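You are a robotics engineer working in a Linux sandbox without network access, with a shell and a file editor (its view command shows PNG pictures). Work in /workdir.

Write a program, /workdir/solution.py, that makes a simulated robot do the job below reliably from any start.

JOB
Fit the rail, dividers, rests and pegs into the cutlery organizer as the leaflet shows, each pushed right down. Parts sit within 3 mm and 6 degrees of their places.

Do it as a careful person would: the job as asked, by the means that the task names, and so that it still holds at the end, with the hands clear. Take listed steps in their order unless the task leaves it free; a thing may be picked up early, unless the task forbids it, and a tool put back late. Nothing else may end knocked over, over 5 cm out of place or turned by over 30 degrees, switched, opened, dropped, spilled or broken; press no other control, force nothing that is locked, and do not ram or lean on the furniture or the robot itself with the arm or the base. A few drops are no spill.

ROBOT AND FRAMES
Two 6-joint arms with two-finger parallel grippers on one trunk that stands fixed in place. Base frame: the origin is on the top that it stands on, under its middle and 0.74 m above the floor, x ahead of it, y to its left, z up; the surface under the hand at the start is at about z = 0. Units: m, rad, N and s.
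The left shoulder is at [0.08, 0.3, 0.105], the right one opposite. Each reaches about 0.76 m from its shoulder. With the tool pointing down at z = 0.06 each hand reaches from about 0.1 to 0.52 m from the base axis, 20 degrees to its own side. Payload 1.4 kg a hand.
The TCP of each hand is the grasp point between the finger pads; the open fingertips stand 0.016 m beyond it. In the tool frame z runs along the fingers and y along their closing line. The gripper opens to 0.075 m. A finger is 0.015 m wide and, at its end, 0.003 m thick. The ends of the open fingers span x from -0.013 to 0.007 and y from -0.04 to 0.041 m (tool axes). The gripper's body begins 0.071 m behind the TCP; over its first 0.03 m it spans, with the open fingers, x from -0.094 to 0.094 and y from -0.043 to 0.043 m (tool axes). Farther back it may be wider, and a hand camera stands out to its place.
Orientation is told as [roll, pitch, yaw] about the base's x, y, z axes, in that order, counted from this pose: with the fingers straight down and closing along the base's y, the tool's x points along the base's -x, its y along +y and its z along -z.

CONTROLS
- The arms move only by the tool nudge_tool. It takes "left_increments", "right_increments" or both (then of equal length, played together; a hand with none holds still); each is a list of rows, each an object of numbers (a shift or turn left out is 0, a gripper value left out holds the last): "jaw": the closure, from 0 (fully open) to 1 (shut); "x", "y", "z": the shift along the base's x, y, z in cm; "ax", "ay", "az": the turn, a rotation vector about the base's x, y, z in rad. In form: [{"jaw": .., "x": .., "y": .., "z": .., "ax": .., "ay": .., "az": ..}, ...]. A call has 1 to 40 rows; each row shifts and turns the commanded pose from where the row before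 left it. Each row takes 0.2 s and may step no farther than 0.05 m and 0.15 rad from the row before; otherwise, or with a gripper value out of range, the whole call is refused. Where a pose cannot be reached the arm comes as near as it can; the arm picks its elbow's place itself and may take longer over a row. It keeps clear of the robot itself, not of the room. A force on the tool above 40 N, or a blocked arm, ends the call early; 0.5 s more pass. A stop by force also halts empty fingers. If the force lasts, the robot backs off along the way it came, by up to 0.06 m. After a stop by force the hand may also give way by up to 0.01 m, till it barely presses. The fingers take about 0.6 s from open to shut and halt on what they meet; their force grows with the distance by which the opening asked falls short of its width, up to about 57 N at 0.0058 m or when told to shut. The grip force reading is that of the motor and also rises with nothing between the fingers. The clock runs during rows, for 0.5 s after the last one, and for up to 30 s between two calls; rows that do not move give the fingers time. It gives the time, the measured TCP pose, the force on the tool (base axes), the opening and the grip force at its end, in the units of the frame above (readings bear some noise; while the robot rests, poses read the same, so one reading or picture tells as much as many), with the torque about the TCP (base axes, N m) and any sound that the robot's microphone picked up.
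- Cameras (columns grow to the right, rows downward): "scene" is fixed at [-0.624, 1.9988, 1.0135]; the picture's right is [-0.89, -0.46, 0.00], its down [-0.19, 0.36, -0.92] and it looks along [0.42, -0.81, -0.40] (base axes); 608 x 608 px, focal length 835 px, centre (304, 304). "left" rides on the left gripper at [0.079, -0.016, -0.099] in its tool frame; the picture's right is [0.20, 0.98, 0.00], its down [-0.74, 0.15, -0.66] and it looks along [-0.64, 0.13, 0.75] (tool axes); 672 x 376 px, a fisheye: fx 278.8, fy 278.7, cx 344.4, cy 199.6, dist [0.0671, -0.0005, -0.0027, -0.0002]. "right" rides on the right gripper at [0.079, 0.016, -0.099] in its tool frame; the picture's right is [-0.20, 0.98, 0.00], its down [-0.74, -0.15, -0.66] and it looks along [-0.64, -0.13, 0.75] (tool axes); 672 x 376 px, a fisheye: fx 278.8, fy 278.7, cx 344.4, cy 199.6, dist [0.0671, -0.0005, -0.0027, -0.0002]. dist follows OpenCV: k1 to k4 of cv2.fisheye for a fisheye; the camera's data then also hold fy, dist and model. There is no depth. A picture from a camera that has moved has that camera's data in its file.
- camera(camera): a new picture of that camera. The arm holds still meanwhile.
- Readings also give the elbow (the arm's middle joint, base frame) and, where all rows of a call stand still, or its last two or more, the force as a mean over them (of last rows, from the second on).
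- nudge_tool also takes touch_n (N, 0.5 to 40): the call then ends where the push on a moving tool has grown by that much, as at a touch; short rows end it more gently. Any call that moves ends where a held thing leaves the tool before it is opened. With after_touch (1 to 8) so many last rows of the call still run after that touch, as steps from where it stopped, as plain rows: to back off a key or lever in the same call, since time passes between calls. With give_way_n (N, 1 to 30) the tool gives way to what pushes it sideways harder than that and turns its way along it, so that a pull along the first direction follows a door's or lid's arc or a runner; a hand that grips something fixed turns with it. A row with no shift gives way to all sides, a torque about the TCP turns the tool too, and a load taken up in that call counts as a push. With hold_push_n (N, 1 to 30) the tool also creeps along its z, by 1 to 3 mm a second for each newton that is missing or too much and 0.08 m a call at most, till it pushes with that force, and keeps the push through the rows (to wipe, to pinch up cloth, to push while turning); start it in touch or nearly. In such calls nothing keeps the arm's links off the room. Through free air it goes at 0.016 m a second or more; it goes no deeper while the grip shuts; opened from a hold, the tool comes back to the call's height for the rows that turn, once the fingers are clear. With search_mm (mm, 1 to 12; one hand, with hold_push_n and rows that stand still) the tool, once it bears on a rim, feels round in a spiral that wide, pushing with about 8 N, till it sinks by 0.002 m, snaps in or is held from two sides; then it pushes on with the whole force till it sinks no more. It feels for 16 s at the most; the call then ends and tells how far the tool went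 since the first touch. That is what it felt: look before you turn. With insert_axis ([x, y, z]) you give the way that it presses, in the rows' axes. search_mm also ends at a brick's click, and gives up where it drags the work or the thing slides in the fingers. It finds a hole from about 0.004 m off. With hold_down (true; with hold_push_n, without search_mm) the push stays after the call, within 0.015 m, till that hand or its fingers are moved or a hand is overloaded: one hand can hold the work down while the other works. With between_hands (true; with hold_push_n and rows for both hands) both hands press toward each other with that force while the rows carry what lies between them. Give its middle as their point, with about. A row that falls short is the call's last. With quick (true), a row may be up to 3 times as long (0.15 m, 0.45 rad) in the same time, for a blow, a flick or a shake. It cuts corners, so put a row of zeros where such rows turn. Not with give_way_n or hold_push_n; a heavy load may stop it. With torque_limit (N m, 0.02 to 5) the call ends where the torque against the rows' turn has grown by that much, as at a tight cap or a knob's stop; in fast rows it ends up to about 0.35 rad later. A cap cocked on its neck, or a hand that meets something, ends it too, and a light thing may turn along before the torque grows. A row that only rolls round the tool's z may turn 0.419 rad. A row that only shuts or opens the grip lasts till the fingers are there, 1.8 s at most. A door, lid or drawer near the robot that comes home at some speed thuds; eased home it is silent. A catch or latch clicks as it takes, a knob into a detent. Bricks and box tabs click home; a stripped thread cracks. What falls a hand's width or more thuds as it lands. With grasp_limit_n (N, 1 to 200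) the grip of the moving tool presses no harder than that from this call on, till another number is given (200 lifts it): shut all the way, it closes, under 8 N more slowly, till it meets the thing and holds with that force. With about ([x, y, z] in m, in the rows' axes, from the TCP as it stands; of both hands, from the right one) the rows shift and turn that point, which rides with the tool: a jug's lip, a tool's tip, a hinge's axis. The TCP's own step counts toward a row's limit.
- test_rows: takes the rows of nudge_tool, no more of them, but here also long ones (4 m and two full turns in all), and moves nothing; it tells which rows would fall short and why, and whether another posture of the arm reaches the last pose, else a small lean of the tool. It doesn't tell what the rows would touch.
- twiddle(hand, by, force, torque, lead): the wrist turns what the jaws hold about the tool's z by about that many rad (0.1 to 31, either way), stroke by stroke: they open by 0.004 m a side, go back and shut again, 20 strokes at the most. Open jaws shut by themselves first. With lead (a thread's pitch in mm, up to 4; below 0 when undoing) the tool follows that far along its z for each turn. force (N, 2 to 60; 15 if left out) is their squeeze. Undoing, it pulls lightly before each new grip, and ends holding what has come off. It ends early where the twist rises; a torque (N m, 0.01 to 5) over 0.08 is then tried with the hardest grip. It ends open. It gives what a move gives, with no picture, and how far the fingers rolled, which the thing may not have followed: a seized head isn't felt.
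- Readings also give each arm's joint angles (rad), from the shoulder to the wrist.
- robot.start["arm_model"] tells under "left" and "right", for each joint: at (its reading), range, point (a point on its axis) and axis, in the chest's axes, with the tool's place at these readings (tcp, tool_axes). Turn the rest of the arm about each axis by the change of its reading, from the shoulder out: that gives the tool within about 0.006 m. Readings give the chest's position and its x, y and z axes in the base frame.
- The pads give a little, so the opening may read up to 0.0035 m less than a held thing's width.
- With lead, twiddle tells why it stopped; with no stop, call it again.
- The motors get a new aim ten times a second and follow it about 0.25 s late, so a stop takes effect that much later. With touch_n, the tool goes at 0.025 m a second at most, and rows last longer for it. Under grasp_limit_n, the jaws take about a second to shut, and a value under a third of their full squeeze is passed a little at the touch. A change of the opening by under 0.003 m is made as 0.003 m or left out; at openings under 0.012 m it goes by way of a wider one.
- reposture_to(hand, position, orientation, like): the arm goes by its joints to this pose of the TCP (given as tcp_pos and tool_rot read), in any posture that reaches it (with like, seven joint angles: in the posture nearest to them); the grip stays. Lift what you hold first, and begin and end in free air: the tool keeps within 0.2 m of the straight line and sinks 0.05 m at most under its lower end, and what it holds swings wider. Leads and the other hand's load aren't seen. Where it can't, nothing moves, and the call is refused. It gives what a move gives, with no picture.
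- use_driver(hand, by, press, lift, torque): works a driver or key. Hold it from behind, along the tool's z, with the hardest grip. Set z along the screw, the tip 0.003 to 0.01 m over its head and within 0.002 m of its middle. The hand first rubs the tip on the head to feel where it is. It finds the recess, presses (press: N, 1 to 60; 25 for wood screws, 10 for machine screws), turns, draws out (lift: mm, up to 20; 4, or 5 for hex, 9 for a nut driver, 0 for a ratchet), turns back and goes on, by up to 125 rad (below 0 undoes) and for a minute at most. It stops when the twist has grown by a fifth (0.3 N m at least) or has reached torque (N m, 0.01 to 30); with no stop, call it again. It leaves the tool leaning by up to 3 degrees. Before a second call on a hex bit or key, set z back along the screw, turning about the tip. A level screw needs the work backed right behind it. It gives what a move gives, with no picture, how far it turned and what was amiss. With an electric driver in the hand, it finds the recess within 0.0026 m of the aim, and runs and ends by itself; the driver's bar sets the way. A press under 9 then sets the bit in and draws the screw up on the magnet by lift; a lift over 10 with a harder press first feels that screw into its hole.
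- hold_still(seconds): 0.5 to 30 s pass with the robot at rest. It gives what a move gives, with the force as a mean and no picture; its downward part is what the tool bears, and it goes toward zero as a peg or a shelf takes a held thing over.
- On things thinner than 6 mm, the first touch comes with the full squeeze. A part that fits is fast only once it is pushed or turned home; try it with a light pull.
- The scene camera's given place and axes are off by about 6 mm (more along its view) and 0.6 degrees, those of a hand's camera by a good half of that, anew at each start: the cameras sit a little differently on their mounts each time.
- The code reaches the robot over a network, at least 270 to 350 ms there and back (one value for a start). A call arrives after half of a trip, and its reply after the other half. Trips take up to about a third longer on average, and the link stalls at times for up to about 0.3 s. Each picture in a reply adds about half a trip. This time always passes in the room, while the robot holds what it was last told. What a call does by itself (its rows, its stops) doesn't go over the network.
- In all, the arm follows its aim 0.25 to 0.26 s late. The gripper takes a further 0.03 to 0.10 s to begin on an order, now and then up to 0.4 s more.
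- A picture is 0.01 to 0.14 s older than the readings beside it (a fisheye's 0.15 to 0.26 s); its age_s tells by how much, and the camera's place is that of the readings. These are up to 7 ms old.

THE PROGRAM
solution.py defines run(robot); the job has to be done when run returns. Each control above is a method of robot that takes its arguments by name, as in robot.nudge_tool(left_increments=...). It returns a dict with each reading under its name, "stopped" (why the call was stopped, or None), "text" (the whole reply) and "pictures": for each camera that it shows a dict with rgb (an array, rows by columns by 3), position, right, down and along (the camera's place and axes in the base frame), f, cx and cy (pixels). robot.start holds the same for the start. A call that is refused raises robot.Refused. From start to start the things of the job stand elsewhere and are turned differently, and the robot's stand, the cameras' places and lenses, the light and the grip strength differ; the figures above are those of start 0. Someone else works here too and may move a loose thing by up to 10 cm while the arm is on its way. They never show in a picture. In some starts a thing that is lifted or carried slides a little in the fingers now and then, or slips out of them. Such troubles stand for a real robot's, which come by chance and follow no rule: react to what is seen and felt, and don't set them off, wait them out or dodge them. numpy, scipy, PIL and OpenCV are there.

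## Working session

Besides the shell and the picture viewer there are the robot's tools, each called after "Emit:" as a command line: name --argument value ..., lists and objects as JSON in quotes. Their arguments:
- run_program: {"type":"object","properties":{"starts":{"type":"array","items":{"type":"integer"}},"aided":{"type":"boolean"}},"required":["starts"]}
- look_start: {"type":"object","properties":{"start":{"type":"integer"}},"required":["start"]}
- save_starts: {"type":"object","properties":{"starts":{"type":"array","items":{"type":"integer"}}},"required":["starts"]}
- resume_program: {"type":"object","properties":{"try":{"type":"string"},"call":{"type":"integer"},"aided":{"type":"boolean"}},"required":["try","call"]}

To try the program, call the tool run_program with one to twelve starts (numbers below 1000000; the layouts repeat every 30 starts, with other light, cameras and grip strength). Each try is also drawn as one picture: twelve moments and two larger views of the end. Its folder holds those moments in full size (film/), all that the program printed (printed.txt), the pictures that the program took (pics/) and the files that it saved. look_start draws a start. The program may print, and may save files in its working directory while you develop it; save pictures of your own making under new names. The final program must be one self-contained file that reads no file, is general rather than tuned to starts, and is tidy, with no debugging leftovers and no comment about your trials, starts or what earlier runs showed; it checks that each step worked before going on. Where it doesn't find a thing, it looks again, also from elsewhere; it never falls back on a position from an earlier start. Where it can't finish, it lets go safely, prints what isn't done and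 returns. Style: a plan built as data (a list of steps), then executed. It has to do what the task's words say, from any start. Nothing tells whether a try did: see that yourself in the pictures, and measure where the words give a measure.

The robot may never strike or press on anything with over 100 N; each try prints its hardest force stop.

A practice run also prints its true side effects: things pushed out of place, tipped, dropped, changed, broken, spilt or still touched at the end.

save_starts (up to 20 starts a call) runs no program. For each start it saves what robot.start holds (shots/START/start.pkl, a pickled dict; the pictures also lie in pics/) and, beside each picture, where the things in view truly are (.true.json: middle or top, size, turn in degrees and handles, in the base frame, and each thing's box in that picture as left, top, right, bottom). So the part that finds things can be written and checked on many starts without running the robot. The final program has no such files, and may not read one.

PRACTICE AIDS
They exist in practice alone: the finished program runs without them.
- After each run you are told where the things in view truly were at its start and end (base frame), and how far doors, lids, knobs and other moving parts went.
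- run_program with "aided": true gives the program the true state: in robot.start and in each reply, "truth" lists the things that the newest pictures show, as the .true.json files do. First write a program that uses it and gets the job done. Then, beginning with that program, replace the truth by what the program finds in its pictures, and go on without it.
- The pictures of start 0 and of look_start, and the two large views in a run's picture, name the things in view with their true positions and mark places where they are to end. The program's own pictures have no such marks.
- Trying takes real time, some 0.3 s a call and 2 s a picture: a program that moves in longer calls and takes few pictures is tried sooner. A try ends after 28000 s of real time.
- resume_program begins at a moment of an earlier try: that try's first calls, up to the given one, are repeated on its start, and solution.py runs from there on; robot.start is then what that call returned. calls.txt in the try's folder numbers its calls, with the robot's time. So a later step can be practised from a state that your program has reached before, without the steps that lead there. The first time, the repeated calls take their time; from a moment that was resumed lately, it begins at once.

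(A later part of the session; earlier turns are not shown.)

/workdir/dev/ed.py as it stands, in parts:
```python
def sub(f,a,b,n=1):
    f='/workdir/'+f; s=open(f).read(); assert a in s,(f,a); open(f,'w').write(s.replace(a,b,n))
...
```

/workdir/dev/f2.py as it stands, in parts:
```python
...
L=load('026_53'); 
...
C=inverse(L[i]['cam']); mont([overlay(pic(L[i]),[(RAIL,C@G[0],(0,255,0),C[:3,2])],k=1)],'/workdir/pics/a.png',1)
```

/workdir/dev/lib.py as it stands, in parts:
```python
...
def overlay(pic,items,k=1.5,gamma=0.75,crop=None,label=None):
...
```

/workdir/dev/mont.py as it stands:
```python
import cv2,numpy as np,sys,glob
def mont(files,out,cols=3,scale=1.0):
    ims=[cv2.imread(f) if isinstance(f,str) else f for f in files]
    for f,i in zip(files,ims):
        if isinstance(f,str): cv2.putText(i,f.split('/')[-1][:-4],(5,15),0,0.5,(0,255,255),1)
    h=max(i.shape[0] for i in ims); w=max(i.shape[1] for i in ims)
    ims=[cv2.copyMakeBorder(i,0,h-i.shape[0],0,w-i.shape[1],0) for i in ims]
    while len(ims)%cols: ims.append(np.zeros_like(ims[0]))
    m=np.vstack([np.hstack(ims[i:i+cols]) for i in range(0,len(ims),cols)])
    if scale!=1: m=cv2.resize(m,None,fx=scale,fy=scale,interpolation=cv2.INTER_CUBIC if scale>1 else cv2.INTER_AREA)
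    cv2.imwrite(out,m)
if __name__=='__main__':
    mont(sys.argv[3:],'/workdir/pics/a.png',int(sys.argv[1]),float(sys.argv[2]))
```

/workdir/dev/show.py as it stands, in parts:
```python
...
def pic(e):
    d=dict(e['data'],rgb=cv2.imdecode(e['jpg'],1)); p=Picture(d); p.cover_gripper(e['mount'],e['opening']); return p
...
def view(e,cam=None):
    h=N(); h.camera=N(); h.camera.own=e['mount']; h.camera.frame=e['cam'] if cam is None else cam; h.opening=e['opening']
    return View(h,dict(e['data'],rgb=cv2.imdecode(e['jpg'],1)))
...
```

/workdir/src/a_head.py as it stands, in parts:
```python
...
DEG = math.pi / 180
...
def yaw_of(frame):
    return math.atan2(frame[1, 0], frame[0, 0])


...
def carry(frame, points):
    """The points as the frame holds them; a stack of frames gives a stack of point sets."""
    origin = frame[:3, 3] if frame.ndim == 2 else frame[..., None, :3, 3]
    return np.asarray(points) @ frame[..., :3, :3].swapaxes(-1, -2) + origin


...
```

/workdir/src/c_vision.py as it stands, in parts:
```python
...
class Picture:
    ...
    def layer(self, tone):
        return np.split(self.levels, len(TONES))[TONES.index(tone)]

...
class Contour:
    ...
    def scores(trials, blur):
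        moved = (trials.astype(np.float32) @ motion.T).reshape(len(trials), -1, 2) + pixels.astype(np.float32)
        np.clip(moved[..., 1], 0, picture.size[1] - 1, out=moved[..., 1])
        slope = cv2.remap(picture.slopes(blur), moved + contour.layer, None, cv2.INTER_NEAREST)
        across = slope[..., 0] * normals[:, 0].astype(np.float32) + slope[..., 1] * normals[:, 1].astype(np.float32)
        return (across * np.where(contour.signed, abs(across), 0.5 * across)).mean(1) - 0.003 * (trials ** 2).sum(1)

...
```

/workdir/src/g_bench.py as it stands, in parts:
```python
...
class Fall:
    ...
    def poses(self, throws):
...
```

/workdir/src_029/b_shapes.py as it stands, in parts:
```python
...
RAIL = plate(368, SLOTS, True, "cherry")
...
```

```bash
cd /workdir; sed -n 265,310p src/g_bench.py; cat dev/drop.py dev/t_falls.py dev/f2.py
```

```text
            suppose(guess)
            return self.fit(view, thing)

        def worth(guess):
            fit = trial(guess)
            freedom = np.linalg.slogdet(np.eye(6) + fit.information @ fit.news[1])[1]
            return fit.merit + 0.3 * view.tint(self.model(thing), fit.frame) - 0.004 * freedom

        saved = self.belief.save()
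        fit = trial(max(guesses, key=worth))
        if fit.count > PLAIN and self.accept(thing, fit, least):
            return True
        self.belief.restore(saved)
        return False

    def recognise(self, view, thing, guesses, least):
        """Try the thing at rough poses taken from this picture, each as (fixture under it, pose, whether tumbled)."""
        def suppose(guess):
            fixture, frame, tumbled = guess
            thing.put(fixture, inverse(fixture.frame) @ frame if fixture else frame, stirred(thing.shape, frame, tumbled, 30, 100))
            seen, jacobian = self.belief.relation(view.hand.camera, thing)
            middle = carry(seen, thing.shape.middle)
            across = unit(np.cross(middle, (0, 1, 0)))
            sight = pose(middle, np.stack([across, np.cross(unit(middle), across), unit(middle)], 1))
            size = norm(thing.shape.high - thing.shape.low) / MM
            blob = spread(2 + 300 / size + 10 * tumbled, (2 + size / 70, 2 + size / 70, 100), sight)
            self.belief.absorb(jacobian, self.belief.doubt(jacobian) + GRAIN, np.zeros(6), inverse(blob))

        return self.choose(view, thing, suppose, guesses, least)

    def see_load(self, view, grip):
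        """Measure how a held part lies: as thought, slid a little, or after all as it was gripped. False if none of these."""
        part, axes = view.hand.load, view.hand.slide_axes()
        still, rivals = self.fit(view, part), []
        if still.count <= PLAIN:
            return True
        if not still.sure:
            before = self.belief.relation(view.hand.camera, part)[0] @ axes
            for far, degrees, across, down in SLIPS[part.shape in PINNED:]:
                fit = self.fit(view, part, spread((0, degrees, 0), (across, 0, down), axes), axes @ shift(z=far * MM) @ inverse(axes))
                if far == 0 or (inverse(before) @ fit.frame @ axes)[2, 3] > 3 * MM:
                    rivals.append(fit)
            if (part.own @ grip.tool)[2, 3] > 3 * MM:
                rivals.append(self.fit(view, part, spread((0, 1, 0), (0.7, 0, 0.7), axes), inverse(grip.tool @ part.own)))
        return self.accept(part, max((fit for fit in rivals if fit.beats(still)), key=lambda fit: fit.merit, default=still), 0.45)


# ---- development: deliberate drops
import zlib
DROP=dict(armed=False,rng=None)
_play2=Hand.play
def play2(s,path=(),**k):
    if DROP['armed'] and s.load is not None and k.get('pause')==2 and len(path)>5:
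        DROP['armed']=False; n=int(DROP['rng'].uniform(0.15,1.0)**0.7*len(path)); n=max(3,min(n,len(path)))
        _nudge=s.nudge
        def nudge(rows,**o):
            rows[max(0,len(rows)-2)]['jaw']=1-(s.opening+0.008)/FULL_OPENING; return _nudge(rows,**o)
        if n>40: _play2(s,path[:n-30]); path=path[n-30:]; n=30
        s.nudge=nudge
        try: _play2(s,path[:n])
        except Trouble: pass
        finally: del s.nudge
        _play2(s,jaw=0,pause=4); s.reset_aim(); say('DROPPED',s.load.name,'row',n,len(path),s.load.frame[:3,3]*1000,'tilt %.0f'%(math.acos(s.load.frame[2,2])/DEG)); raise Trouble('dropped')
    return _play2(s,path,**k)
Hand.play=play2
def seed(robot): DROP['rng']=np.random.default_rng(zlib.crc32(np.asarray(robot.start['pictures']['left']['rgb']).tobytes()))
def report(b,part):
    m=carry(part.frame,part.shape.middle); T=[t for t in STATE['truth'] if t['name']==NAMES[part.shape]]
    t=min(T,key=lambda t:norm(t['centre']-m)) if T else None
    return '%s %s yaw %.0f tilt %.0f | true %s'%(part.name,m*1000,yaw_of(part.frame)/DEG,math.acos(np.clip(part.frame[2,2],-1,1))/DEG,t and (np.array(t['centre'])*1000,t['yaw'],t['tilt']))
_fpl=Bench.find_plate
def fpl(s,part):
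    first=len(LOG); last=part.frame; FALLS.append(dict(part=s.things.index(part),last=last,first=first)); say('find_plate')
    try: _fpl(s,part); say('find_plate ->',report(s,part)); print('found',len(LOG)-first,report(s,part))
    except Trouble as e: print('not found',part.name); raise
    finally: FALLS[-1]['end']=len(LOG); pickle.dump(FALLS,open('falls.pkl','wb'))
FALLS=[]; Bench.find_plate=fpl

def do(self,plan):
    b=self.bench; b.survey(); b.things[:]=[t for t in b.things if t.shape is not REST]
    k=int(DROP['rng'].choice([0,0,1,2,3,3,4]))
    for step in plan[:k]: self.fit(step)
    used=list(self.fitted.values())
    for step in [plan[k]]+[plan[j] for j in (1,2,4,5) if j>k][-3:]:
        spare=[t for t in b.things if t.shape is step.shape and t not in used]
        try:
            leg=self.planner.plan(spare,self.seat(step)); self.pick(leg); used.append(leg.part); DROP['armed']=True
            try: self.put(self.leg)
            except Trouble: pass
            try: self.check_load(leg.hand)
            except Lost: 
                self.back_off(); b.find_plate(leg.part)
        except Trouble as e: say('gave up',e)
Job.do=do; judge=lambda r:None; LIMIT=99
_run3=run
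def run(robot): seed(robot); _run3(robot)
from show import *
# offline test on the real drop of start 53
L=load('026_53'); 
i=[k for k in range(1,len(L)) if L[k]['load'] is None and L[k-1]['load'] is not None][0]; print(i,len(L))
def things(e): 
    out=[]
    for n,f in e['things']:
        t=N(); t.shape=SH[n]; t.frame=f; out.append(t)
    return out
T=things(L[i-1]); p=T[3]; p.frame=shift(z=1)@L[i]['things'][3][1] if L[i]['things'][3][1][2,3]<-0.5 else p.frame; p.frame=things(L[i-1])[3].frame
print([t for t in L[i]['truth'] if 'rail' in t['name']])
p.frame=flat(*L[i]['things'][3][1][:2,3],yaw_of(p.frame)+float(sys.argv[1]))
t0=time.time(); F=Fall(p,[t for t in T if t is not p],np.random.default_rng(0)); print(F.origin)
F.add(view(L[i])); print(time.time()-t0); G=F.guesses(); print(time.time()-t0)
for g in G: print(carry(g,RAIL.middle)*1000,yaw_of(g)/DEG,math.acos(g[2,2])/DEG)
C=inverse(L[i]['cam']); mont([overlay(pic(L[i]),[(RAIL,C@G[0],(0,255,0),C[:3,2])],k=1)],'/workdir/pics/a.png',1)
```

```bash
cd /workdir; cat dev/trace.py dev/show.py dev/ed.py; ls runs | tail -20
```

```text
# ---- development trace (not part of the final program)
import pickle, time, traceback
np.set_printoptions(precision=1,suppress=True,linewidth=200)
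LOG=[]; MOVES=[]; STATE=dict(bench=None,calls=0,t=0,truth=None)
OUT=open('trace.txt','w')
def say(*a): print('[%d t%.0f p%d]'%(STATE['calls'],STATE['t'],len(LOG)-1),*a,flush=True,file=OUT)
class Spy:
    def __init__(s,r): s.r=r; s.start=r.start; s.Refused=r.Refused; STATE['truth']=r.start.get('truth')
    def __getattr__(s,n):
        f=getattr(s.r,n)
        def g(**k):
            STATE['calls']+=1; o=f(**k); STATE['t']=o.get('time',STATE['t']); STATE['truth']=o.get('truth',STATE['truth'])
            if o.get('stopped') or 'sound' in o.get('text','') or 'out of reach' in o.get('text',''): say('STOP/SOUND',o.get('stopped'),[l for l in o['text'].split('\n') if not l.startswith(('left_','right_','chest','time'))][:4])
            return o
        return g
def snap(b,h): return dict(mount=h.camera.own,cam=h.camera.frame,things=[(t.name,t.frame) for t in b.things])
_picture=Bench.picture
def picture(s,h,reply=None):
    v=_picture(s,h,reply); STATE['bench']=s
    LOG.append(dict(hand=h.name,jpg=cv2.imencode('.png',v.rgb.astype(np.uint8))[1],data=dict(f=v.focal[0],fy=v.focal[1],cx=v.centre[0],cy=v.centre[1],dist=v.dist,position=v.given[:3,3],right=v.given[:3,0],down=v.given[:3,1],along=v.given[:3,2]),opening=h.opening,joints=h.joints,truth=STATE['truth'],fits=[],call=STATE['calls'],load=s.things.index(h.load) if h.load else None,**snap(s,h)))
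    v.entry=LOG[-1]; return v
Bench.picture=picture
_fit=Bench.fit
def fit(s,v,t,upset=0,lead=np.eye(4)):
    f=_fit(s,v,t,upset,lead); f.view=v; f.guess=s.belief.relation(v.hand.camera,t)[0]
    v.entry['fits'].append(dict(thing=s.things.index(t),guess=f.guess,frame=f.frame,doubt=f.news[1],support=f.support,count=f.count,cost=f.cost,wide=np.ndim(upset)>0,parents=[s.things.index(u.parent) if u.parent in s.things else None for u in s.things],**snap(s,v.hand))); return f
Bench.fit=fit
_accept=Bench.accept
def accept(s,t,f,least):
    ok=_accept(s,t,f,least); d=twist(inverse(f.guess)@f.frame)
    say('   fit %s %.2f n%d c%.0f'%(t.name,f.support,f.count,f.cost),np.r_[d[3:]*1000,np.degrees(d[:3])],'WIDE' if np.ndim(f.upset) else '','' if ok else 'REJECT')
    f.view.entry.update(snap(s,f.view.hand)); return ok
Bench.accept=accept
_play=Hand.play
def play(s,path=(),**k):
    before=s.joints
    try: _play(s,path,**k)
    finally: MOVES.append(dict(hand=s.name,before=before,path=np.array(path),aim=s.aim,joints=s.joints,force=s.force,opening=s.opening,call=STATE['calls'],load=s.load.name if s.load else None))
Hand.play=play
def traced(cls,name,fmt=lambda *a,**k:''):
    f=getattr(cls,name)
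    def g(s,*a,**k):
        say(name,fmt(*a,**k))
        try: return f(s,*a,**k)
        except Trouble as e: say('TROUBLE in',name,e); raise
    setattr(cls,name,g)
traced(Bench,'find_fixture',lambda t,h:'%s %s'%(t.name,h[:2,3]*1000)); traced(Bench,'find_part',lambda t:'%s %s'%(t.name,t.frame[:3,3]*1000)); traced(Bench,'examine',lambda t,n:n*1000)
_fp=Bench.footprint
def fp(s,v,t):
    r=_fp(s,v,t); say('   footprint %s %.2f'%(t.name,r[0]),r[1][:2,3]*1000,'%.0f'%(yaw_of(r[1])/DEG)); return r
Bench.footprint=fp
def off(h,place): return (misfit(h.load,place.frame)@place.frame[:3,:3]*1000).ravel()
traced(Job,'fit',lambda st:'=========== '+st.name)
traced(Job,'pick',lambda l:'%s %s cost %.1f at %s tool %s tilt %.2f'%(l.part.name,l.hand.name,l.cost,l.part.frame[:3,3]*1000,l.grip.tool[:3,3]*1000,math.acos(-l.grip.tool[2,2])))
traced(Job,'insert',lambda h,p:'%s %s'%(p.fixture.name if p.fixture else None,p.frame[:3,3]*1000))
def after(cls,name,fmt):
    f=getattr(cls,name)
    def g(s,*a,**k):
        r=f(s,*a,**k); say(name,fmt(s,r,*a,**k)); return r
    setattr(cls,name,g)
after(Job,'watch',lambda s,r,h,p:'%s F%s w%.1f'%(off(h,p),h.force,h.opening*1000))
after(Job,'thread',lambda s,r,h,p,se,g,b:'gate %.0f try %s read %s F%s lag %.0f %s'%(g*1000,se.offset*1000,off(h,p),h.force,h.lag()[1]*1000,'met %s %s'%(r[0].ravel()*1000,r[1]) if r else 'free'))
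_feel=Bench.feel_load
def feel(h,e): say('FEEL %.1f'%(e*1000)); _feel(h,e)
Bench.feel_load=staticmethod(feel); traced(Bench,'find_load')
traced(Search,'jammed',lambda o,e:'JAM')
after(Job,'pick',lambda s,r,l:'done, slid %s w%.1f'%(twist(l.part.own@l.grip.tool)*[57,57,57,1000,1000,1000],l.hand.opening*1000))
after(Planner,'destination',lambda s,r,l:'%s %s'%(r.fixture.name if r.fixture else None,r.frame[:3,3]*1000))
after(Bench,'examine',lambda s,r,t,p:'-> %s %s %s tilt %.0f'%(r,t.parent and t.parent.name,t.frame[:3,3]*1000,math.acos(min(1,t.frame[2,2]))/DEG))
after(Job,'inspect',lambda s,r:[a.name for a,b in r]); traced(Job,'inspect'); traced(Job,'put'); traced(Bench,'find',lambda t,p:t.name); traced(Job,'back_off'); traced(Planner,'plan')
_back=Job.back_off
def back(s):
    STATE['troubles']=STATE.get('troubles',0)+1
    if STATE['troubles']>LIMIT: raise RuntimeError('development limit')
    _back(s)
Job.back_off=back; LIMIT=10
def dump():
    pickle.dump(LOG,open('log.pkl','wb')); pickle.dump(MOVES,open('moves.pkl','wb'))
    for t in STATE['bench'].things: say('END',t.name,(carry(t.frame,(t.shape.low+t.shape.high)/2)*1000),'yaw %.1f tilt %.1f'%(yaw_of(t.frame)/DEG,math.acos(min(1,t.frame[2,2]))/DEG))
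    print('cpu %.0f'%time.process_time(),'pictures',len(LOG),'troubles',STATE.get('troubles',1)-1,'jams',open('trace.txt').read().count('JAM'))
_run=run
NAMES={RAIL:'cross rail',LONG_DIVIDER:'long divider',SHORT_DIVIDER:'short divider',PEG:'dish peg',REST:'cutlery rest'}
def judge(robot):
    T=robot.camera(camera='scene').get('truth')
    if not T: return
    T=T+[u for e in LOG[-3:] for u in e['truth']]
    pickle.dump(T,open('end.pkl','wb'))
    t=[t for t in T if t['name']=='cutlery organizer'][0]; F=inverse(flat(*t['centre'][:2],t['yaw']*DEG)); bad=[]; worst=[0,0]
    for st in PLAN:
        C=[(norm(carry(F,u['centre'])[:2]*1000-(st.x,st.y)),u) for u in T if u['name']==NAMES[st.shape]]
        if not C: bad.append(st.name+'?'); continue
        d,u=min(C,key=lambda c:c[0]); a=0 if st.shape is PEG else abs((u['yaw']-t['yaw']-st.yaw+90)%180-90); z=u['centre'][2]*1000-{PEG:43,REST:25}.get(st.shape,37)
        if d>3 or a>5 or abs(z)>1.5: bad.append('%s(%.0f,%.0f,%.0f)'%(st.name,d,a,z))
        else: worst=np.maximum(worst,(d,a))
    print('JUDGE','OK' if not bad else 'BAD '+' '.join(bad[:4])+' n%d'%len(bad),worst)
def run(robot):
    try:
        try: _run(Spy(robot))
        finally: judge(robot)
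    except Exception as e: say(traceback.format_exc()); print('CRASH',repr(e))
    finally: dump()
from lib import *
SH={'organizer':TRAY,'rack':RACK,'board':BOARD,'rail':RAIL,'long divider':LONG_DIVIDER,'short divider':SHORT_DIVIDER,'peg':PEG,'rest':REST}
def rundir(run): return '/workdir/runs/%s_start%s'%tuple(run.split('_'))
def load(run,f='log'): return pickle.load(open(rundir(run)+f'/{f}.pkl','rb'))
def pic(e):
    d=dict(e['data'],rgb=cv2.imdecode(e['jpg'],1)); p=Picture(d); p.cover_gripper(e['mount'],e['opening']); return p
class N: pass
def view(e,cam=None):
    h=N(); h.camera=N(); h.camera.own=e['mount']; h.camera.frame=e['cam'] if cam is None else cam; h.opening=e['opening']
    return View(h,dict(e['data'],rgb=cv2.imdecode(e['jpg'],1)))
def draw(L,i,k=1.3,crop=None,lines=True):
    e=L[i]; p=pic(e); C=inverse(e['cam'])
    al=[(SH[n],C@f) for n,f in e['things'] if f[2,3]>-0.5]
    return overlay(p,[(s,f,(0,255,0) if j<3 else(0,0,255),C[:3,2],al[:j]+al[j+1:]) for j,(s,f) in enumerate(al)] if lines else [],k=k,crop=crop,label=str(i))
def model_of(f):
    T=f['things']; k=f['thing']; return [(SH[T[k][0]],I4)]+[(SH[n],inverse(T[k][1])@g) for (n,g),p in zip(T,f['parents']) if p==k]
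def screens_of(f):
    T=f['things']; k=f['thing']; C=inverse(f['cam']); return [(SH[n],C@g) for j,((n,g),p) in enumerate(zip(T,f['parents'])) if j!=k and p!=k]
def backing(e,f,k=1.0,crop=None,label=''):
    p=pic(e); C=inverse(f['cam']); c=Contour(p,model_of(f),f['frame'],C[:3,2],screens_of(f),900)
    im=overlay(p,[],k=k)
    if len(c.places)>=12:
        px,nr,_=c.at(f['frame']); off,cl=p.find_edges(px,nr,c.signed,c.layer,1.2); s=np.minimum(2*cl,1)*np.exp(-0.5*(off/0.6)**2)
        for (u,v),q,sg in zip((px+0.5)*k-0.5,s,c.signed): cv2.circle(im,(int(round(u)),int(round(v))),1,(0,255,0) if q>0.5 else (0,0,255) if sg else (255,0,255),-1)
    if crop: x0,y0,x1,y1=[int(v*k) for v in crop]; im=im[y0:y1,x0:x1].copy()
    cv2.putText(im,'%s %.2f n%d'%(label,f['support'],f['count']),(5,15),0,0.5,(0,255,255),1); return im
if __name__=='__main__':
    L=load(sys.argv[1]); print(len(L))
    k=float(sys.argv[2]); crop=eval(os.environ.get('CROP','None'))
    one=lambda i: backing(L[int(i.split(':')[0])],L[int(i.split(':')[0])]['fits'][int(i.split(':')[1])],k,crop,i) if ':' in i else draw(L,int(i.rstrip('r')),k,crop,not i.endswith('r'))
    mont([one(i) for i in sys.argv[3:]],'/workdir/pics/a.png',int(os.environ.get('COLS',2)))
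def sub(f,a,b,n=1):
    f='/workdir/'+f; s=open(f).read(); assert a in s,(f,a); open(f,'w').write(s.replace(a,b,n))
def span(f,a,b,new):
    f='/workdir/'+f; s=open(f).read(); i=s.index(a); j=s.index(b,i+1) if b else len(s); open(f,'w').write(s[:i]+new+s[j:])
028_start60
028_start61
028_start62
028_start63
028_start64
028_start65
028_start66
028_start67
029_start1
029_start57
029_start65
029_start66
029_start68
029_start69
029_start70
029_start71
029_start72
029_start73
029_start74
029_start75
```

```bash
cd /workdir/dev; cat lib.py | head -40; python3 f2.py -1.57
```

```text
import sys,glob,pickle,json,time,os
import numpy as np,cv2
np.set_printoptions(precision=3,suppress=True,linewidth=170)
for _f in sorted(glob.glob('/workdir/src/*.py')): exec(compile(open(_f).read(),_f,'exec'))
sys.path.insert(0,'/workdir/dev')
from mont import mont
def loadpic(f):
    j=json.load(open(f[:-4]+'.json')); j['rgb']=cv2.imread(f)[...,::-1]; return Picture(j)
def overlay(pic,items,k=1.5,gamma=0.75,crop=None,label=None):
    im=(255*(pic.rgb[...,::-1]/255.)**gamma).astype(np.uint8); im=np.ascontiguousarray(im)
    cs,_=cv2.findContours(pic.blind,cv2.RETR_LIST,cv2.CHAIN_APPROX_NONE); cv2.drawContours(im,cs,-1,(160,80,0),1)
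    im=cv2.resize(im,None,fx=k,fy=k,interpolation=cv2.INTER_CUBIC)
    for it in items:
        shape,frame,col=it[:3]; up=it[3] if len(it)>3 else frame[:3,2]; scr=it[4] if len(it)>4 else ()
        c=Contour(pic,shape if isinstance(shape,list) else [(shape,np.eye(4))],frame,up,scr,700)
        for (u,v),sg in zip((pic.project(carry(frame,c.places))+0.5)*k-0.5,c.signed):
            cv2.circle(im,(int(round(u)),int(round(v))),1 if k>=2 else 0,col,-1)
            if k<2: im[int(round(v)):int(round(v))+2,int(round(u))]=col
    if crop: x0,y0,x1,y1=[int(v*k) for v in crop]; im=im[y0:y1,x0:x1].copy()
    if label: cv2.putText(im,label,(5,15),0,0.5,(0,255,255),1)
    return im
def ortho(pic,frame,org,ex,ey,xr,yr,res=0.4,grid=10,gamma=0.75):
    """rectify on a plane of the object frame (mm)"""
    xs=np.arange(xr[0],xr[1],res); ys=np.arange(yr[1],yr[0],-res)
    X,Y=np.meshgrid(xs,ys); P=(np.array(org)+X[...,None]*np.array(ex)+Y[...,None]*np.array(ey))*MM
    m=pic.project(carry(frame,P)).astype(np.float32)
    im=cv2.remap(np.ascontiguousarray((255*(pic.rgb[...,::-1]/255.)**gamma).astype(np.uint8)),m[...,0],m[...,1],cv2.INTER_CUBIC)
    for x in np.arange(np.ceil(xr[0]/grid),xr[1]/grid)*grid:
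        u=int(round((x-xr[0])/res))
        if round(x/grid)%2==0: cv2.putText(im,'%d'%round(x),(u-12,12),0,0.35,(0,255,255))
        for y in np.arange(np.ceil(yr[0]/grid),yr[1]/grid)*grid:
            cv2.circle(im,(u,int(round((yr[1]-y)/res))),1,(0,0,255),-1)
    for y in np.arange(np.ceil(yr[0]/grid),yr[1]/grid)*grid:
        if round(y/grid)%2==0: cv2.putText(im,'%d'%round(y),(0,int(round((yr[1]-y)/res))+4),0,0.35,(0,255,255))
    return im

I4=np.eye(4)
def tune(build,v0,views,sig=3.0,reaches=(5,4,3,2.5,2,1.5,1.5),names=None,start=None):
    """build(v)->model; views: list of [pic, frame, doubt, up, screens]; refines v and the frames"""
    from scipy.spatial import cKDTree
53 260
[{'name': 'cross rail', 'centre': [0.397, -0.224, 0.06], 'size': [0.368, 0.006, 0.044], 'yaw': -90.0, 'tilt': 9, 'foot_top_z': [0.015, 0.106]}]
[ 0.362 -0.228 -1.562  0.   ]
0.317521333694458
1.4001438617706299
[ 318.697 -391.873   81.933] -129.36383594982232 39.20404249626774
[ 322.416 -420.141   91.424] -126.82151531088282 40.16975919682704
[ 321.144 -430.016   88.825] -128.01446893627562 43.89773253935389
[ 322.498 -409.598   90.659] -127.05314442695769 41.44701751457535
[ 320.658 -396.548   87.68 ] -126.52523807342496 34.23870636190953
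```

View /workdir/pics/a.png

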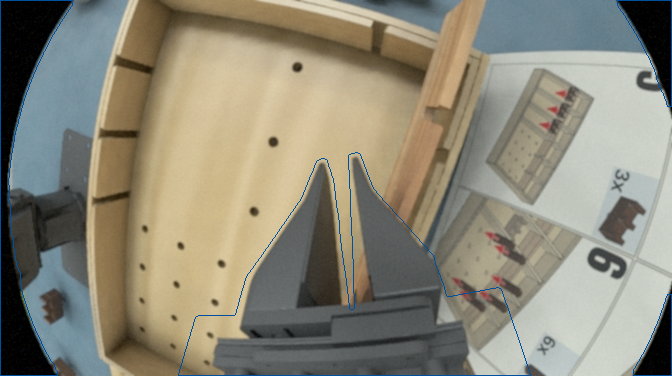

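```bash
cd /workdir/dev; cat >> f2.py <<'E'
v,cam,known,fresh,timber=F.witnesses[0]
th=np.array([[0.397,-0.224,-1.57,r] for r in (-.3,0,.3)]+[[0.397,-0.224,1.57,0]])
print(F.scores(th,3.5),F.scores(th,2)); 
for g in F.poses(th): print(carry(g,RAIL.middle)*1000,math.acos(g[2,2])/DEG)
th2=np.array([[*carry(G[0],RAIL.middle)[:2],yaw_of(G[0]),0.6]]); print(F.scores(th2,2))
g3=lambda a:cv2.cvtColor(np.clip(a,0,255).astype(np.uint8),cv2.COLOR_GRAY2BGR)
mont([overlay(pic(L[i]),[(RAIL,C@F.poses(th)[1],(0,255,0),C[:3,2])],k=1),g3(128+127*timber),g3(fresh*128+known*2000),g3(v.layer('cherry')*200)],'/workdir/pics/a.png',2)
E
python3 f2.py -1.57 | tail -7
```

```text
[ 320.658 -396.548   87.68 ] -126.52523807342496 34.23870636190953
[-0.044 -0.056 -0.014 -0.12 ] [-0.067 -0.074 -0.047 -0.136]
[ 397.    -224.      62.135] 18.80187064361893
[ 397.    -224.      62.482] 7.737372955445051
[ 397.    -224.      62.135] 18.80187064361893
[ 397.    -224.      62.482] 7.737372955445051
[0.07]
```

View /workdir/pics/a.png

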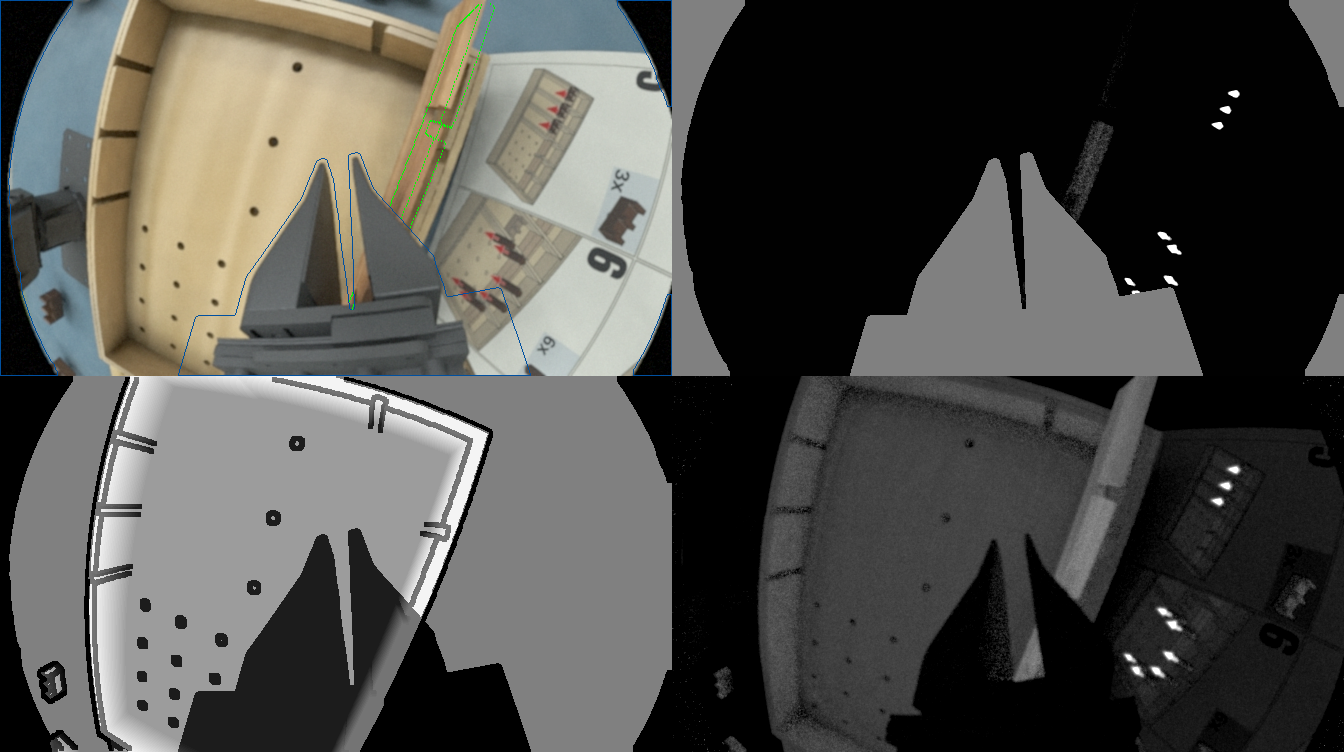

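```bash
cd /workdir/dev; PYTHONPATH=. python3 -c "
from ed import *
sub('src/g_bench.py','5 * (view.layer(\"cherry\") - 0.75)','8 * (view.layer(\"cherry\") - 0.48)')"; cd ..; dev/mk.sh "dev/trace.py dev/drop.py dev/t_falls.py"
```

```text
2212 solution.py
```

Emit:
run_program --starts '[3,5,6,7,8,9,13,14]' --aided true

```text
start 3: the program ran to its end; ended at 592 s after 228 calls; force stops 0; side effects: none; picture: runs/030_start3/film.png
truly, at the start (base frame, m): cutlery organizer middle [0.304, -0.179, 0.03], turned -87.0 degrees; cross rail middle [0.36, 0.18, 0.028], turned 0.0 degrees; long divider middle [0.305, 0.14, 0.028], turned 0.0 degrees; long divider middle [0.305, 0.1, 0.028], turned 0.0 degrees; long divider middle [0.305, 0.06, 0.028], turned 0.0 degrees; short divider middle [0.393, -0.485, 0.028], turned 0.0 degrees; short divider middle [0.393, -0.555, 0.028], turned 0.0 degrees; dish peg middle [0.26, -0.465, 0.043], turned -90.0 degrees; dish peg middle [0.26, -0.52, 0.043], turned -90.0 degrees; dish peg middle [0.26, -0.575, 0.043], turned -90.0 degrees; dish peg middle [0.315, -0.465, 0.043], turned -90.0 degrees; dish peg middle [0.315, -0.52, 0.043], turned -90.0 degrees; dish peg middle [0.315, -0.575, 0.043], turned -90.0 degrees; cutlery rest middle [0.135, -0.419, 0.02], turned -154.0 degrees; cutlery rest middle [0.106, -0.615, 0.02], turned -155.0 degrees; cutlery rest middle [0.196, -0.674, 0.02], turned 17.0 degrees
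truly, at the end (base frame, m): cutlery organizer middle [0.304, -0.179, 0.03], turned -87.0 degrees; cross rail middle [0.367, -0.175, 0.037], turned -87.0 degrees; long divider middle [0.305, -0.172, 0.037], turned 3.0 degrees; long divider middle [0.3, -0.115, 0.037], turned 3.0 degrees; long divider middle [0.297, -0.057, 0.037], turned 4.0 degrees; short divider middle [0.396, -0.473, 0.042], turned 1.0 degrees; short divider middle [0.386, -0.555, 0.028], turned 0.0 degrees; dish peg middle [0.26, -0.465, 0.043], turned -90.0 degrees; dish peg middle [0.26, -0.52, 0.043], turned -90.0 degrees; dish peg middle [0.26, -0.575, 0.043], turned -90.0 degrees; dish peg middle [0.315, -0.465, 0.043], turned -90.0 degrees; dish peg middle [0.315, -0.52, 0.043], turned -90.0 degrees; dish peg middle [0.315, -0.575, 0.043], turned -90.0 degrees; cutlery rest middle [0.135, -0.419, 0.02], turned -154.0 degrees; cutlery rest middle [0.106, -0.615, 0.02], turned -155.0 degrees; cutlery rest middle [0.196, -0.674, 0.02], turned 17.0 degrees
found 3 short divider [ 377.1 -482.9   41.8] yaw 178 tilt 3 | true (array([ 396., -473.,   42.]), 1.0, 0)
found 3 short divider [ 383.5 -489.1   41.5] yaw -1 tilt 1 | true (array([ 396., -473.,   42.]), 1.0, 0)
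cpu 40 pictures 55 troubles 1 jams 0

start 5: the program ran to its end; ended at 422 s after 139 calls; force stops 0; side effects: none; picture: runs/030_start5/film.png
truly, at the start (base frame, m): cutlery organizer middle [0.333, -0.186, 0.03], turned -92.0 degrees; cross rail middle [0.36, 0.18, 0.028], turned 0.0 degrees; long divider middle [0.305, 0.14, 0.028], turned 0.0 degrees; long divider middle [0.305, 0.1, 0.028], turned 0.0 degrees; long divider middle [0.305, 0.06, 0.028], turned 0.0 degrees; short divider middle [0.393, -0.485, 0.028], turned 0.0 degrees; short divider middle [0.393, -0.555, 0.028], turned 0.0 degrees; dish peg middle [0.26, -0.465, 0.043], turned -90.0 degrees; dish peg middle [0.26, -0.52, 0.043], turned -90.0 degrees; dish peg middle [0.26, -0.575, 0.043], turned -90.0 degrees; dish peg middle [0.315, -0.465, 0.043], turned -90.0 degrees; dish peg middle [0.315, -0.52, 0.043], turned -90.0 degrees; dish peg middle [0.315, -0.575, 0.043], turned -90.0 degrees; cutlery rest middle [0.14, -0.436, 0.009], turned 87.0 degrees; cutlery rest middle [0.037, -0.468, 0.02], turned 150.0 degrees; cutlery rest middle [0.058, -0.542, 0.02], turned -48.0 degrees
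truly, at the end (base frame, m): cutlery organizer middle [0.333, -0.186, 0.03], turned -92.0 degrees; cross rail middle [0.395, -0.189, 0.037], turned -92.0 degrees; long divider middle [0.305, 0.14, 0.028], turned 0.0 degrees; long divider middle [0.336, 0.028, 0.022], turned -1.0 degrees; long divider middle [0.305, 0.06, 0.028], turned 0.0 degrees; short divider middle [0.395, -0.485, 0.028], turned 0.0 degrees; short divider middle [0.468, -0.451, 0.036], turned 6.0 degrees; dish peg middle [0.26, -0.465, 0.043], turned -90.0 degrees; dish peg middle [0.26, -0.52, 0.043], turned -90.0 degrees; dish peg middle [0.26, -0.575, 0.043], turned -90.0 degrees; dish peg middle [0.315, -0.465, 0.043], turned -90.0 degrees; dish peg middle [0.315, -0.52, 0.043], turned -90.0 degrees; dish peg middle [0.315, -0.575, 0.043], turned -90.0 degrees; cutlery rest middle [0.14, -0.436, 0.009], turned 87.0 degrees; cutlery rest middle [0.037, -0.468, 0.02], turned 150.0 degrees; cutlery rest middle [0.058, -0.542, 0.02], turned -48.0 degrees
found 2 long divider [302.   64.   28.4] yaw -0 tilt 10 | true (array([305.,  60.,  28.]), 0.0, 0)
found 2 long divider [332.4  27.4  22.8] yaw -1 tilt 1 | true (array([336.,  28.,  22.]), -1.0, 0)
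found 3 short divider [ 389.8 -488.6   42.4] yaw 0 tilt 5 | true (array([ 395., -485.,   28.]), 0.0, 0)
not found short divider
cpu 56 pictures 42 troubles 3 jams 0

start 6: the program ran to its end; ended at 570 s after 206 calls; force stops 0; side effects: none; picture: runs/030_start6/film.png
truly, at the start (base frame, m): cutlery organizer middle [0.331, 0.26, 0.03], turned -91.0 degrees; cross rail middle [0.36, 0.63, 0.028], turned 0.0 degrees; long divider middle [0.307, 0.589, 0.028], turned 0.0 degrees; long divider middle [0.305, 0.55, 0.028], turned 0.0 degrees; long divider middle [0.305, 0.51, 0.028], turned 0.0 degrees; short divider middle [0.393, -0.035, 0.028], turned 0.0 degrees; short divider middle [0.393, -0.105, 0.028], turned 0.0 degrees; dish peg middle [0.26, -0.015, 0.043], turned -90.0 degrees; dish peg middle [0.26, -0.07, 0.043], turned -90.0 degrees; dish peg middle [0.26, -0.125, 0.043], turned -90.0 degrees; dish peg middle [0.315, -0.015, 0.043], turned -90.0 degrees; dish peg middle [0.315, -0.07, 0.043], turned -90.0 degrees; dish peg middle [0.315, -0.125, 0.043], turned -90.0 degrees; cutlery rest middle [0.095, -0.087, 0.02], turned 114.0 degrees; cutlery rest middle [0.139, -0.198, 0.02], turned -149.0 degrees; leaflet middle [0.605, 0.236, 0.133], turned -91.0 degrees
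truly, at the end (base frame, m): cutlery organizer middle [0.331, 0.26, 0.03], turned -91.0 degrees; cross rail middle [0.393, 0.259, 0.037], turned -91.0 degrees; long divider middle [0.344, 0.293, 0.069], turned 0.0 degrees; long divider middle [0.333, 0.324, 0.037], turned -1.0 degrees; long divider middle [0.333, 0.382, 0.037], turned -1.0 degrees; short divider middle [0.413, 0.146, 0.069], turned 12.0 degrees; short divider middle [0.188, -0.085, 0.018], turned -159.0 degrees; dish peg middle [0.26, -0.015, 0.043], turned -90.0 degrees; dish peg middle [0.26, -0.07, 0.043], turned -90.0 degrees; dish peg middle [0.26, -0.125, 0.043], turned -90.0 degrees; dish peg middle [0.315, -0.015, 0.043], turned -90.0 degrees; dish peg middle [0.315, -0.07, 0.043], turned -90.0 degrees; dish peg middle [0.315, -0.125, 0.043], turned -90.0 degrees; cutlery rest middle [0.135, 0.015, 0.02], turned 87.0 degrees; cutlery rest middle [0.101, -0.114, 0.009], turned 93.0 degrees; cutlery rest middle [0.139, -0.198, 0.02], turned -149.0 degrees
found 2 long divider [352.3 288.1  68.5] yaw -1 tilt 16 | true (array([345., 293.,  69.]), 0.0, 16)
not found short divider
found 2 short divider [188.5 -90.   18.2] yaw 20 tilt 91 | true (array([188., -85.,  18.]), -159.0, 90)
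cpu 57 pictures 55 troubles 2 jams 1

start 7: the program ran to its end; ended at 516 s after 190 calls; force stops 0; side effects: none; picture: runs/030_start7/film.png
truly, at the start (base frame, m): cutlery organizer middle [0.322, 0.32, 0.03], turned -81.0 degrees; cross rail middle [0.36, 0.68, 0.028], turned 0.0 degrees; long divider middle [0.305, 0.64, 0.028], turned 0.0 degrees; long divider middle [0.305, 0.6, 0.028], turned 0.0 degrees; long divider middle [0.305, 0.56, 0.028], turned 0.0 degrees; short divider middle [0.393, 0.015, 0.028], turned 0.0 degrees; short divider middle [0.393, -0.055, 0.028], turned 0.0 degrees; dish peg middle [0.26, 0.035, 0.043], turned -90.0 degrees; dish peg middle [0.26, -0.02, 0.043], turned -90.0 degrees; dish peg middle [0.26, -0.075, 0.043], turned -90.0 degrees; dish peg middle [0.315, 0.035, 0.043], turned -90.0 degrees; dish peg middle [0.315, -0.02, 0.043], turned -90.0 degrees; dish peg middle [0.315, -0.075, 0.043], turned -90.0 degrees; cutlery rest middle [0.154, 0.051, 0.02], turned 58.0 degrees; cutlery rest middle [0.2, -0.02, 0.025], turned -90.0 degrees; cutlery rest middle [0.268, -0.166, 0.02], turned 57.0 degrees
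truly, at the end (base frame, m): cutlery organizer middle [0.322, 0.32, 0.03], turned -81.0 degrees; cross rail middle [0.383, 0.329, 0.037], turned -81.0 degrees; long divider middle [0.331, 0.4, 0.071], turned 7.0 degrees; long divider middle [0.313, 0.383, 0.037], turned 9.0 degrees; long divider middle [0.303, 0.44, 0.037], turned 9.0 degrees; short divider middle [0.421, 0.089, 0.013], turned -1.0 degrees; short divider middle [0.432, 0.025, 0.018], turned -4.0 degrees; dish peg middle [0.26, 0.035, 0.043], turned -90.0 degrees; dish peg middle [0.26, -0.02, 0.043], turned -90.0 degrees; dish peg middle [0.26, -0.075, 0.043], turned -90.0 degrees; dish peg middle [0.315, 0.035, 0.043], turned -90.0 degrees; dish peg middle [0.315, -0.02, 0.043], turned -90.0 degrees; dish peg middle [0.315, -0.075, 0.043], turned -90.0 degrees; cutlery rest middle [0.154, 0.051, 0.02], turned 58.0 degrees; cutlery rest middle [0.2, -0.02, 0.025], turned -90.0 degrees; cutlery rest middle [0.268, -0.166, 0.02], turned 57.0 degrees
found 4 long divider [325.6 402.8  70.7] yaw 8 tilt 17 | true (array([331., 400.,  71.]), 7.0, 17)
found 2 short divider [424.4  83.9  14.7] yaw -8 tilt 56 | true (array([421.,  83.,  15.]), -9.0, 56)
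found 2 short divider [435.7  26.   18.2] yaw -3 tilt 92 | true (array([432.,  25.,  18.]), -4.0, 91)
cpu 40 pictures 49 troubles 2 jams 0

start 8: the program ran to its end; ended at 602 s after 212 calls; force stops 0; side effects: none; picture: runs/030_start8/film.png
truly, at the start (base frame, m): cutlery organizer middle [0.281, 0.112, 0.03], turned -99.0 degrees; cross rail middle [0.36, 0.48, 0.028], turned 0.0 degrees; long divider middle [0.305, 0.44, 0.028], turned 0.0 degrees; long divider middle [0.305, 0.4, 0.028], turned 0.0 degrees; long divider middle [0.305, 0.36, 0.028], turned 0.0 degrees; short divider middle [0.393, -0.185, 0.028], turned 0.0 degrees; short divider middle [0.393, -0.255, 0.028], turned 0.0 degrees; dish peg middle [0.26, -0.165, 0.043], turned -90.0 degrees; dish peg middle [0.26, -0.22, 0.043], turned -90.0 degrees; dish peg middle [0.26, -0.275, 0.043], turned -90.0 degrees; dish peg middle [0.315, -0.165, 0.043], turned -90.0 degrees; dish peg middle [0.315, -0.22, 0.043], turned -90.0 degrees; dish peg middle [0.315, -0.275, 0.043], turned -90.0 degrees; cutlery rest middle [0.12, -0.149, 0.02], turned -106.0 degrees; cutlery rest middle [0.299, -0.36, 0.02], turned -143.0 degrees; leaflet middle [0.571, 0.142, 0.133], turned -92.0 degrees
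truly, at the end (base frame, m): cutlery organizer middle [0.281, 0.112, 0.03], turned -99.0 degrees; cross rail middle [0.342, 0.103, 0.037], turned -99.0 degrees; long divider middle [0.299, 0.233, 0.037], turned -9.0 degrees; long divider middle [0.291, 0.175, 0.037], turned -9.0 degrees; short divider middle [0.35, -0.018, 0.037], turned -9.0 degrees; short divider middle [0.395, -0.255, 0.028], turned 0.0 degrees; dish peg middle [0.26, -0.165, 0.043], turned -90.0 degrees; dish peg middle [0.26, -0.22, 0.043], turned -90.0 degrees; dish peg middle [0.26, -0.275, 0.043], turned -90.0 degrees; dish peg middle [0.315, -0.165, 0.043], turned -90.0 degrees; dish peg middle [0.315, -0.22, 0.043], turned -90.0 degrees; dish peg middle [0.315, -0.275, 0.043], turned -90.0 degrees; cutlery rest middle [0.12, -0.149, 0.02], turned -106.0 degrees; cutlery rest middle [0.2, -0.22, 0.025], turned -90.0 degrees; cutlery rest middle [0.299, -0.36, 0.02], turned -143.0 degrees; leaflet middle [0.571, 0.142, 0.133], turned -92.0 degrees
not found long divider
found 3 short divider [ 393.8 -254.8   28.3] yaw -0 tilt 0 | true (array([ 395., -255.,   28.]), 0.0, 0)
not found short divider
cpu 77 pictures 57 troubles 2 jams 0

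start 9: the program ran to its end; ended at 622 s after 230 calls; force stops 0; side effects: none; picture: runs/030_start9/film.png
truly, at the start (base frame, m): cutlery organizer middle [0.279, 0.29, 0.03], turned -95.0 degrees; cross rail middle [0.36, 0.68, 0.028], turned 0.0 degrees; long divider middle [0.305, 0.64, 0.028], turned 0.0 degrees; long divider middle [0.305, 0.6, 0.028], turned 0.0 degrees; long divider middle [0.305, 0.56, 0.028], turned 0.0 degrees; short divider middle [0.393, 0.015, 0.028], turned 0.0 degrees; short divider middle [0.393, -0.055, 0.028], turned 0.0 degrees; dish peg middle [0.26, 0.035, 0.043], turned -90.0 degrees; dish peg middle [0.26, -0.02, 0.043], turned -90.0 degrees; dish peg middle [0.26, -0.075, 0.043], turned -90.0 degrees; dish peg middle [0.315, 0.035, 0.043], turned -90.0 degrees; dish peg middle [0.315, -0.02, 0.043], turned -90.0 degrees; dish peg middle [0.315, -0.075, 0.043], turned -90.0 degrees; cutlery rest middle [0.2, 0.04, 0.025], turned -90.0 degrees; cutlery rest middle [0.093, -0.027, 0.02], turned 159.0 degrees; cutlery rest middle [0.202, -0.169, 0.02], turned -28.0 degrees
truly, at the end (base frame, m): cutlery organizer middle [0.279, 0.29, 0.03], turned -95.0 degrees; cross rail middle [0.34, 0.285, 0.037], turned -95.0 degrees; long divider middle [0.279, 0.296, 0.037], turned -5.0 degrees; long divider middle [0.284, 0.354, 0.037], turned -4.0 degrees; long divider middle [0.289, 0.412, 0.037], turned -5.0 degrees; short divider middle [0.44, -0.018, 0.016], turned 14.0 degrees; short divider middle [0.392, 0.074, 0.02], turned 0.0 degrees; dish peg middle [0.26, 0.035, 0.043], turned -90.0 degrees; dish peg middle [0.26, -0.02, 0.043], turned -90.0 degrees; dish peg middle [0.26, -0.075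, 0.043], turned -90.0 degrees; dish peg middle [0.315, 0.035, 0.043], turned -90.0 degrees; dish peg middle [0.315, -0.02, 0.043], turned -90.0 degrees; dish peg middle [0.315, -0.075, 0.043], turned -90.0 degrees; cutlery rest middle [0.2, 0.04, 0.025], turned -90.0 degrees; cutlery rest middle [0.093, -0.027, 0.02], turned 159.0 degrees; cutlery rest middle [0.202, -0.169, 0.02], turned -28.0 degrees
found 2 short divider [438.2 -22.8  17. ] yaw 13 tilt 95 | true (array([440., -18.,  16.]), 14.0, 94)
found 4 short divider [391.7  69.6  19.5] yaw -1 tilt 36 | true (array([392.,  74.,  20.]), 0.0, 36)
cpu 38 pictures 53 troubles 1 jams 0

start 13: the program ran to its end; ended at 412 s after 134 calls; force stops 0; side effects: none; picture: runs/030_start13/film.png
truly, at the start (base frame, m): cutlery organizer middle [0.307, 0.194, 0.03], turned -85.0 degrees; cross rail middle [0.36, 0.58, 0.028], turned 0.0 degrees; long divider middle [0.305, 0.54, 0.028], turned 0.0 degrees; long divider middle [0.305, 0.5, 0.028], turned 0.0 degrees; long divider middle [0.305, 0.46, 0.028], turned 0.0 degrees; short divider middle [0.393, -0.085, 0.028], turned 0.0 degrees; short divider middle [0.393, -0.155, 0.028], turned 0.0 degrees; dish peg middle [0.26, -0.065, 0.043], turned -90.0 degrees; dish peg middle [0.26, -0.12, 0.043], turned -90.0 degrees; dish peg middle [0.26, -0.175, 0.043], turned -90.0 degrees; dish peg middle [0.315, -0.065, 0.043], turned -90.0 degrees; dish peg middle [0.315, -0.12, 0.043], turned -90.0 degrees; dish peg middle [0.315, -0.175, 0.043], turned -90.0 degrees; cutlery rest middle [0.071, 0.058, 0.02], turned -13.0 degrees; cutlery rest middle [0.2, -0.12, 0.025], turned -90.0 degrees; cutlery rest middle [0.244, -0.235, 0.02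], turned -117.0 degrees
truly, at the end (base frame, m): cutlery organizer middle [0.307, 0.194, 0.03], turned -85.0 degrees; cross rail middle [0.368, 0.2, 0.037], turned -86.0 degrees; long divider middle [0.305, 0.54, 0.028], turned 0.0 degrees; long divider middle [0.335, 0.417, 0.003], turned 0.0 degrees; long divider middle [0.307, 0.318, 0.059], turned 3.0 degrees; short divider middle [0.255, 0.091, 0.018], turned 1.0 degrees; short divider middle [0.072, -0.078, 0.022], turned -15.0 degrees; dish peg middle [0.26, -0.065, 0.043], turned -90.0 degrees; dish peg middle [0.26, -0.12, 0.043], turned -90.0 degrees; dish peg middle [0.26, -0.175, 0.043], turned -90.0 degrees; dish peg middle [0.315, -0.065, 0.043], turned -90.0 degrees; dish peg middle [0.315, -0.12, 0.043], turned -90.0 degrees; dish peg middle [0.315, -0.175, 0.043], turned -90.0 degrees; cutlery rest middle [0.071, 0.058, 0.02], turned -13.0 degrees; cutlery rest middle [0.2, -0.12, 0.025], turned -90.0 degrees; cutlery rest middle [0.244, -0.235, 0.02], turned -117.0 degrees
not found long divider
found 3 long divider [315.8 318.8  59.4] yaw 3 tilt 11 | true (array([307., 318.,  59.]), 3.0, 11)
found 2 short divider [ 75.5 -75.9  21.7] yaw 165 tilt 3 | true (array([ 72., -78.,  22.]), -15.0, 0)
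found 2 short divider [260.1  89.6  16.3] yaw -1 tilt 91 | true (array([255.,  91.,  18.]), 1.0, 90)
cpu 56 pictures 41 troubles 3 jams 0

start 14: the program ran to its end; ended at 465 s after 171 calls; force stops 0; side effects: none; picture: runs/030_start14/film.png
truly, at the start (base frame, m): cutlery organizer middle [0.271, -0.185, 0.03], turned -93.0 degrees; cross rail middle [0.36, 0.18, 0.028], turned 0.0 degrees; long divider middle [0.305, 0.14, 0.028], turned 0.0 degrees; long divider middle [0.305, 0.1, 0.028], turned 0.0 degrees; long divider middle [0.305, 0.06, 0.028], turned 0.0 degrees; short divider middle [0.393, -0.485, 0.028], turned 0.0 degrees; short divider middle [0.393, -0.555, 0.028], turned 0.0 degrees; dish peg middle [0.26, -0.465, 0.043], turned -90.0 degrees; dish peg middle [0.26, -0.52, 0.043], turned -90.0 degrees; dish peg middle [0.26, -0.575, 0.043], turned -90.0 degrees; dish peg middle [0.315, -0.465, 0.043], turned -90.0 degrees; dish peg middle [0.315, -0.575, 0.043], turned -90.0 degrees; cutlery rest middle [0.068, -0.422, 0.02], turned 7.0 degrees; cutlery rest middle [0.052, -0.565, 0.02], turned 105.0 degrees; cutlery rest middle [0.269, -0.667, 0.02], turned -124.0 degrees; leaflet middle [0.571, -0.1, 0.133], turned -95.0 degrees
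truly, at the end (base frame, m): cutlery organizer middle [0.271, -0.185, 0.03], turned -93.0 degrees; cross rail middle [0.333, -0.189, 0.037], turned -94.0 degrees; long divider middle [0.305, 0.14, 0.028], turned 0.0 degrees; long divider middle [0.284, -0.06, 0.067], turned -6.0 degrees; long divider middle [0.279, -0.064, 0.037], turned -3.0 degrees; short divider middle [0.399, -0.462, 0.023], turned -5.0 degrees; short divider middle [0.397, -0.556, 0.028], turned 0.0 degrees; dish peg middle [0.26, -0.465, 0.043], turned -90.0 degrees; dish peg middle [0.26, -0.52, 0.043], turned -90.0 degrees; dish peg middle [0.26, -0.575, 0.043], turned -90.0 degrees; dish peg middle [0.315, -0.465, 0.043], turned -90.0 degrees; dish peg middle [0.315, -0.52, 0.043], turned -90.0 degrees; dish peg middle [0.315, -0.575, 0.043], turned -90.0 degrees; cutlery rest middle [0.068, -0.422, 0.02], turned 7.0 degrees; cutlery rest middle [0.052, -0.565, 0.02], turned 105.0 degrees; cutlery rest middle [0.269, -0.667, 0.02], turned -124.0 degrees
found 2 long divider [300.9 -60.4  71. ] yaw -6 tilt 21 | true (array([284., -60.,  67.]), -6.0, 18)
found 3 short divider [ 321.2 -318.4   38.3] yaw 85 tilt 9 | true (array([ 399., -462.,   23.]), -5.0, 90)
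found 2 short divider [ 393.3 -564.6   29.4] yaw 0 tilt 20 | true (array([ 397., -556.,   28.]), 0.0, 0)
cpu 37 pictures 44 troubles 2 jams 1
```

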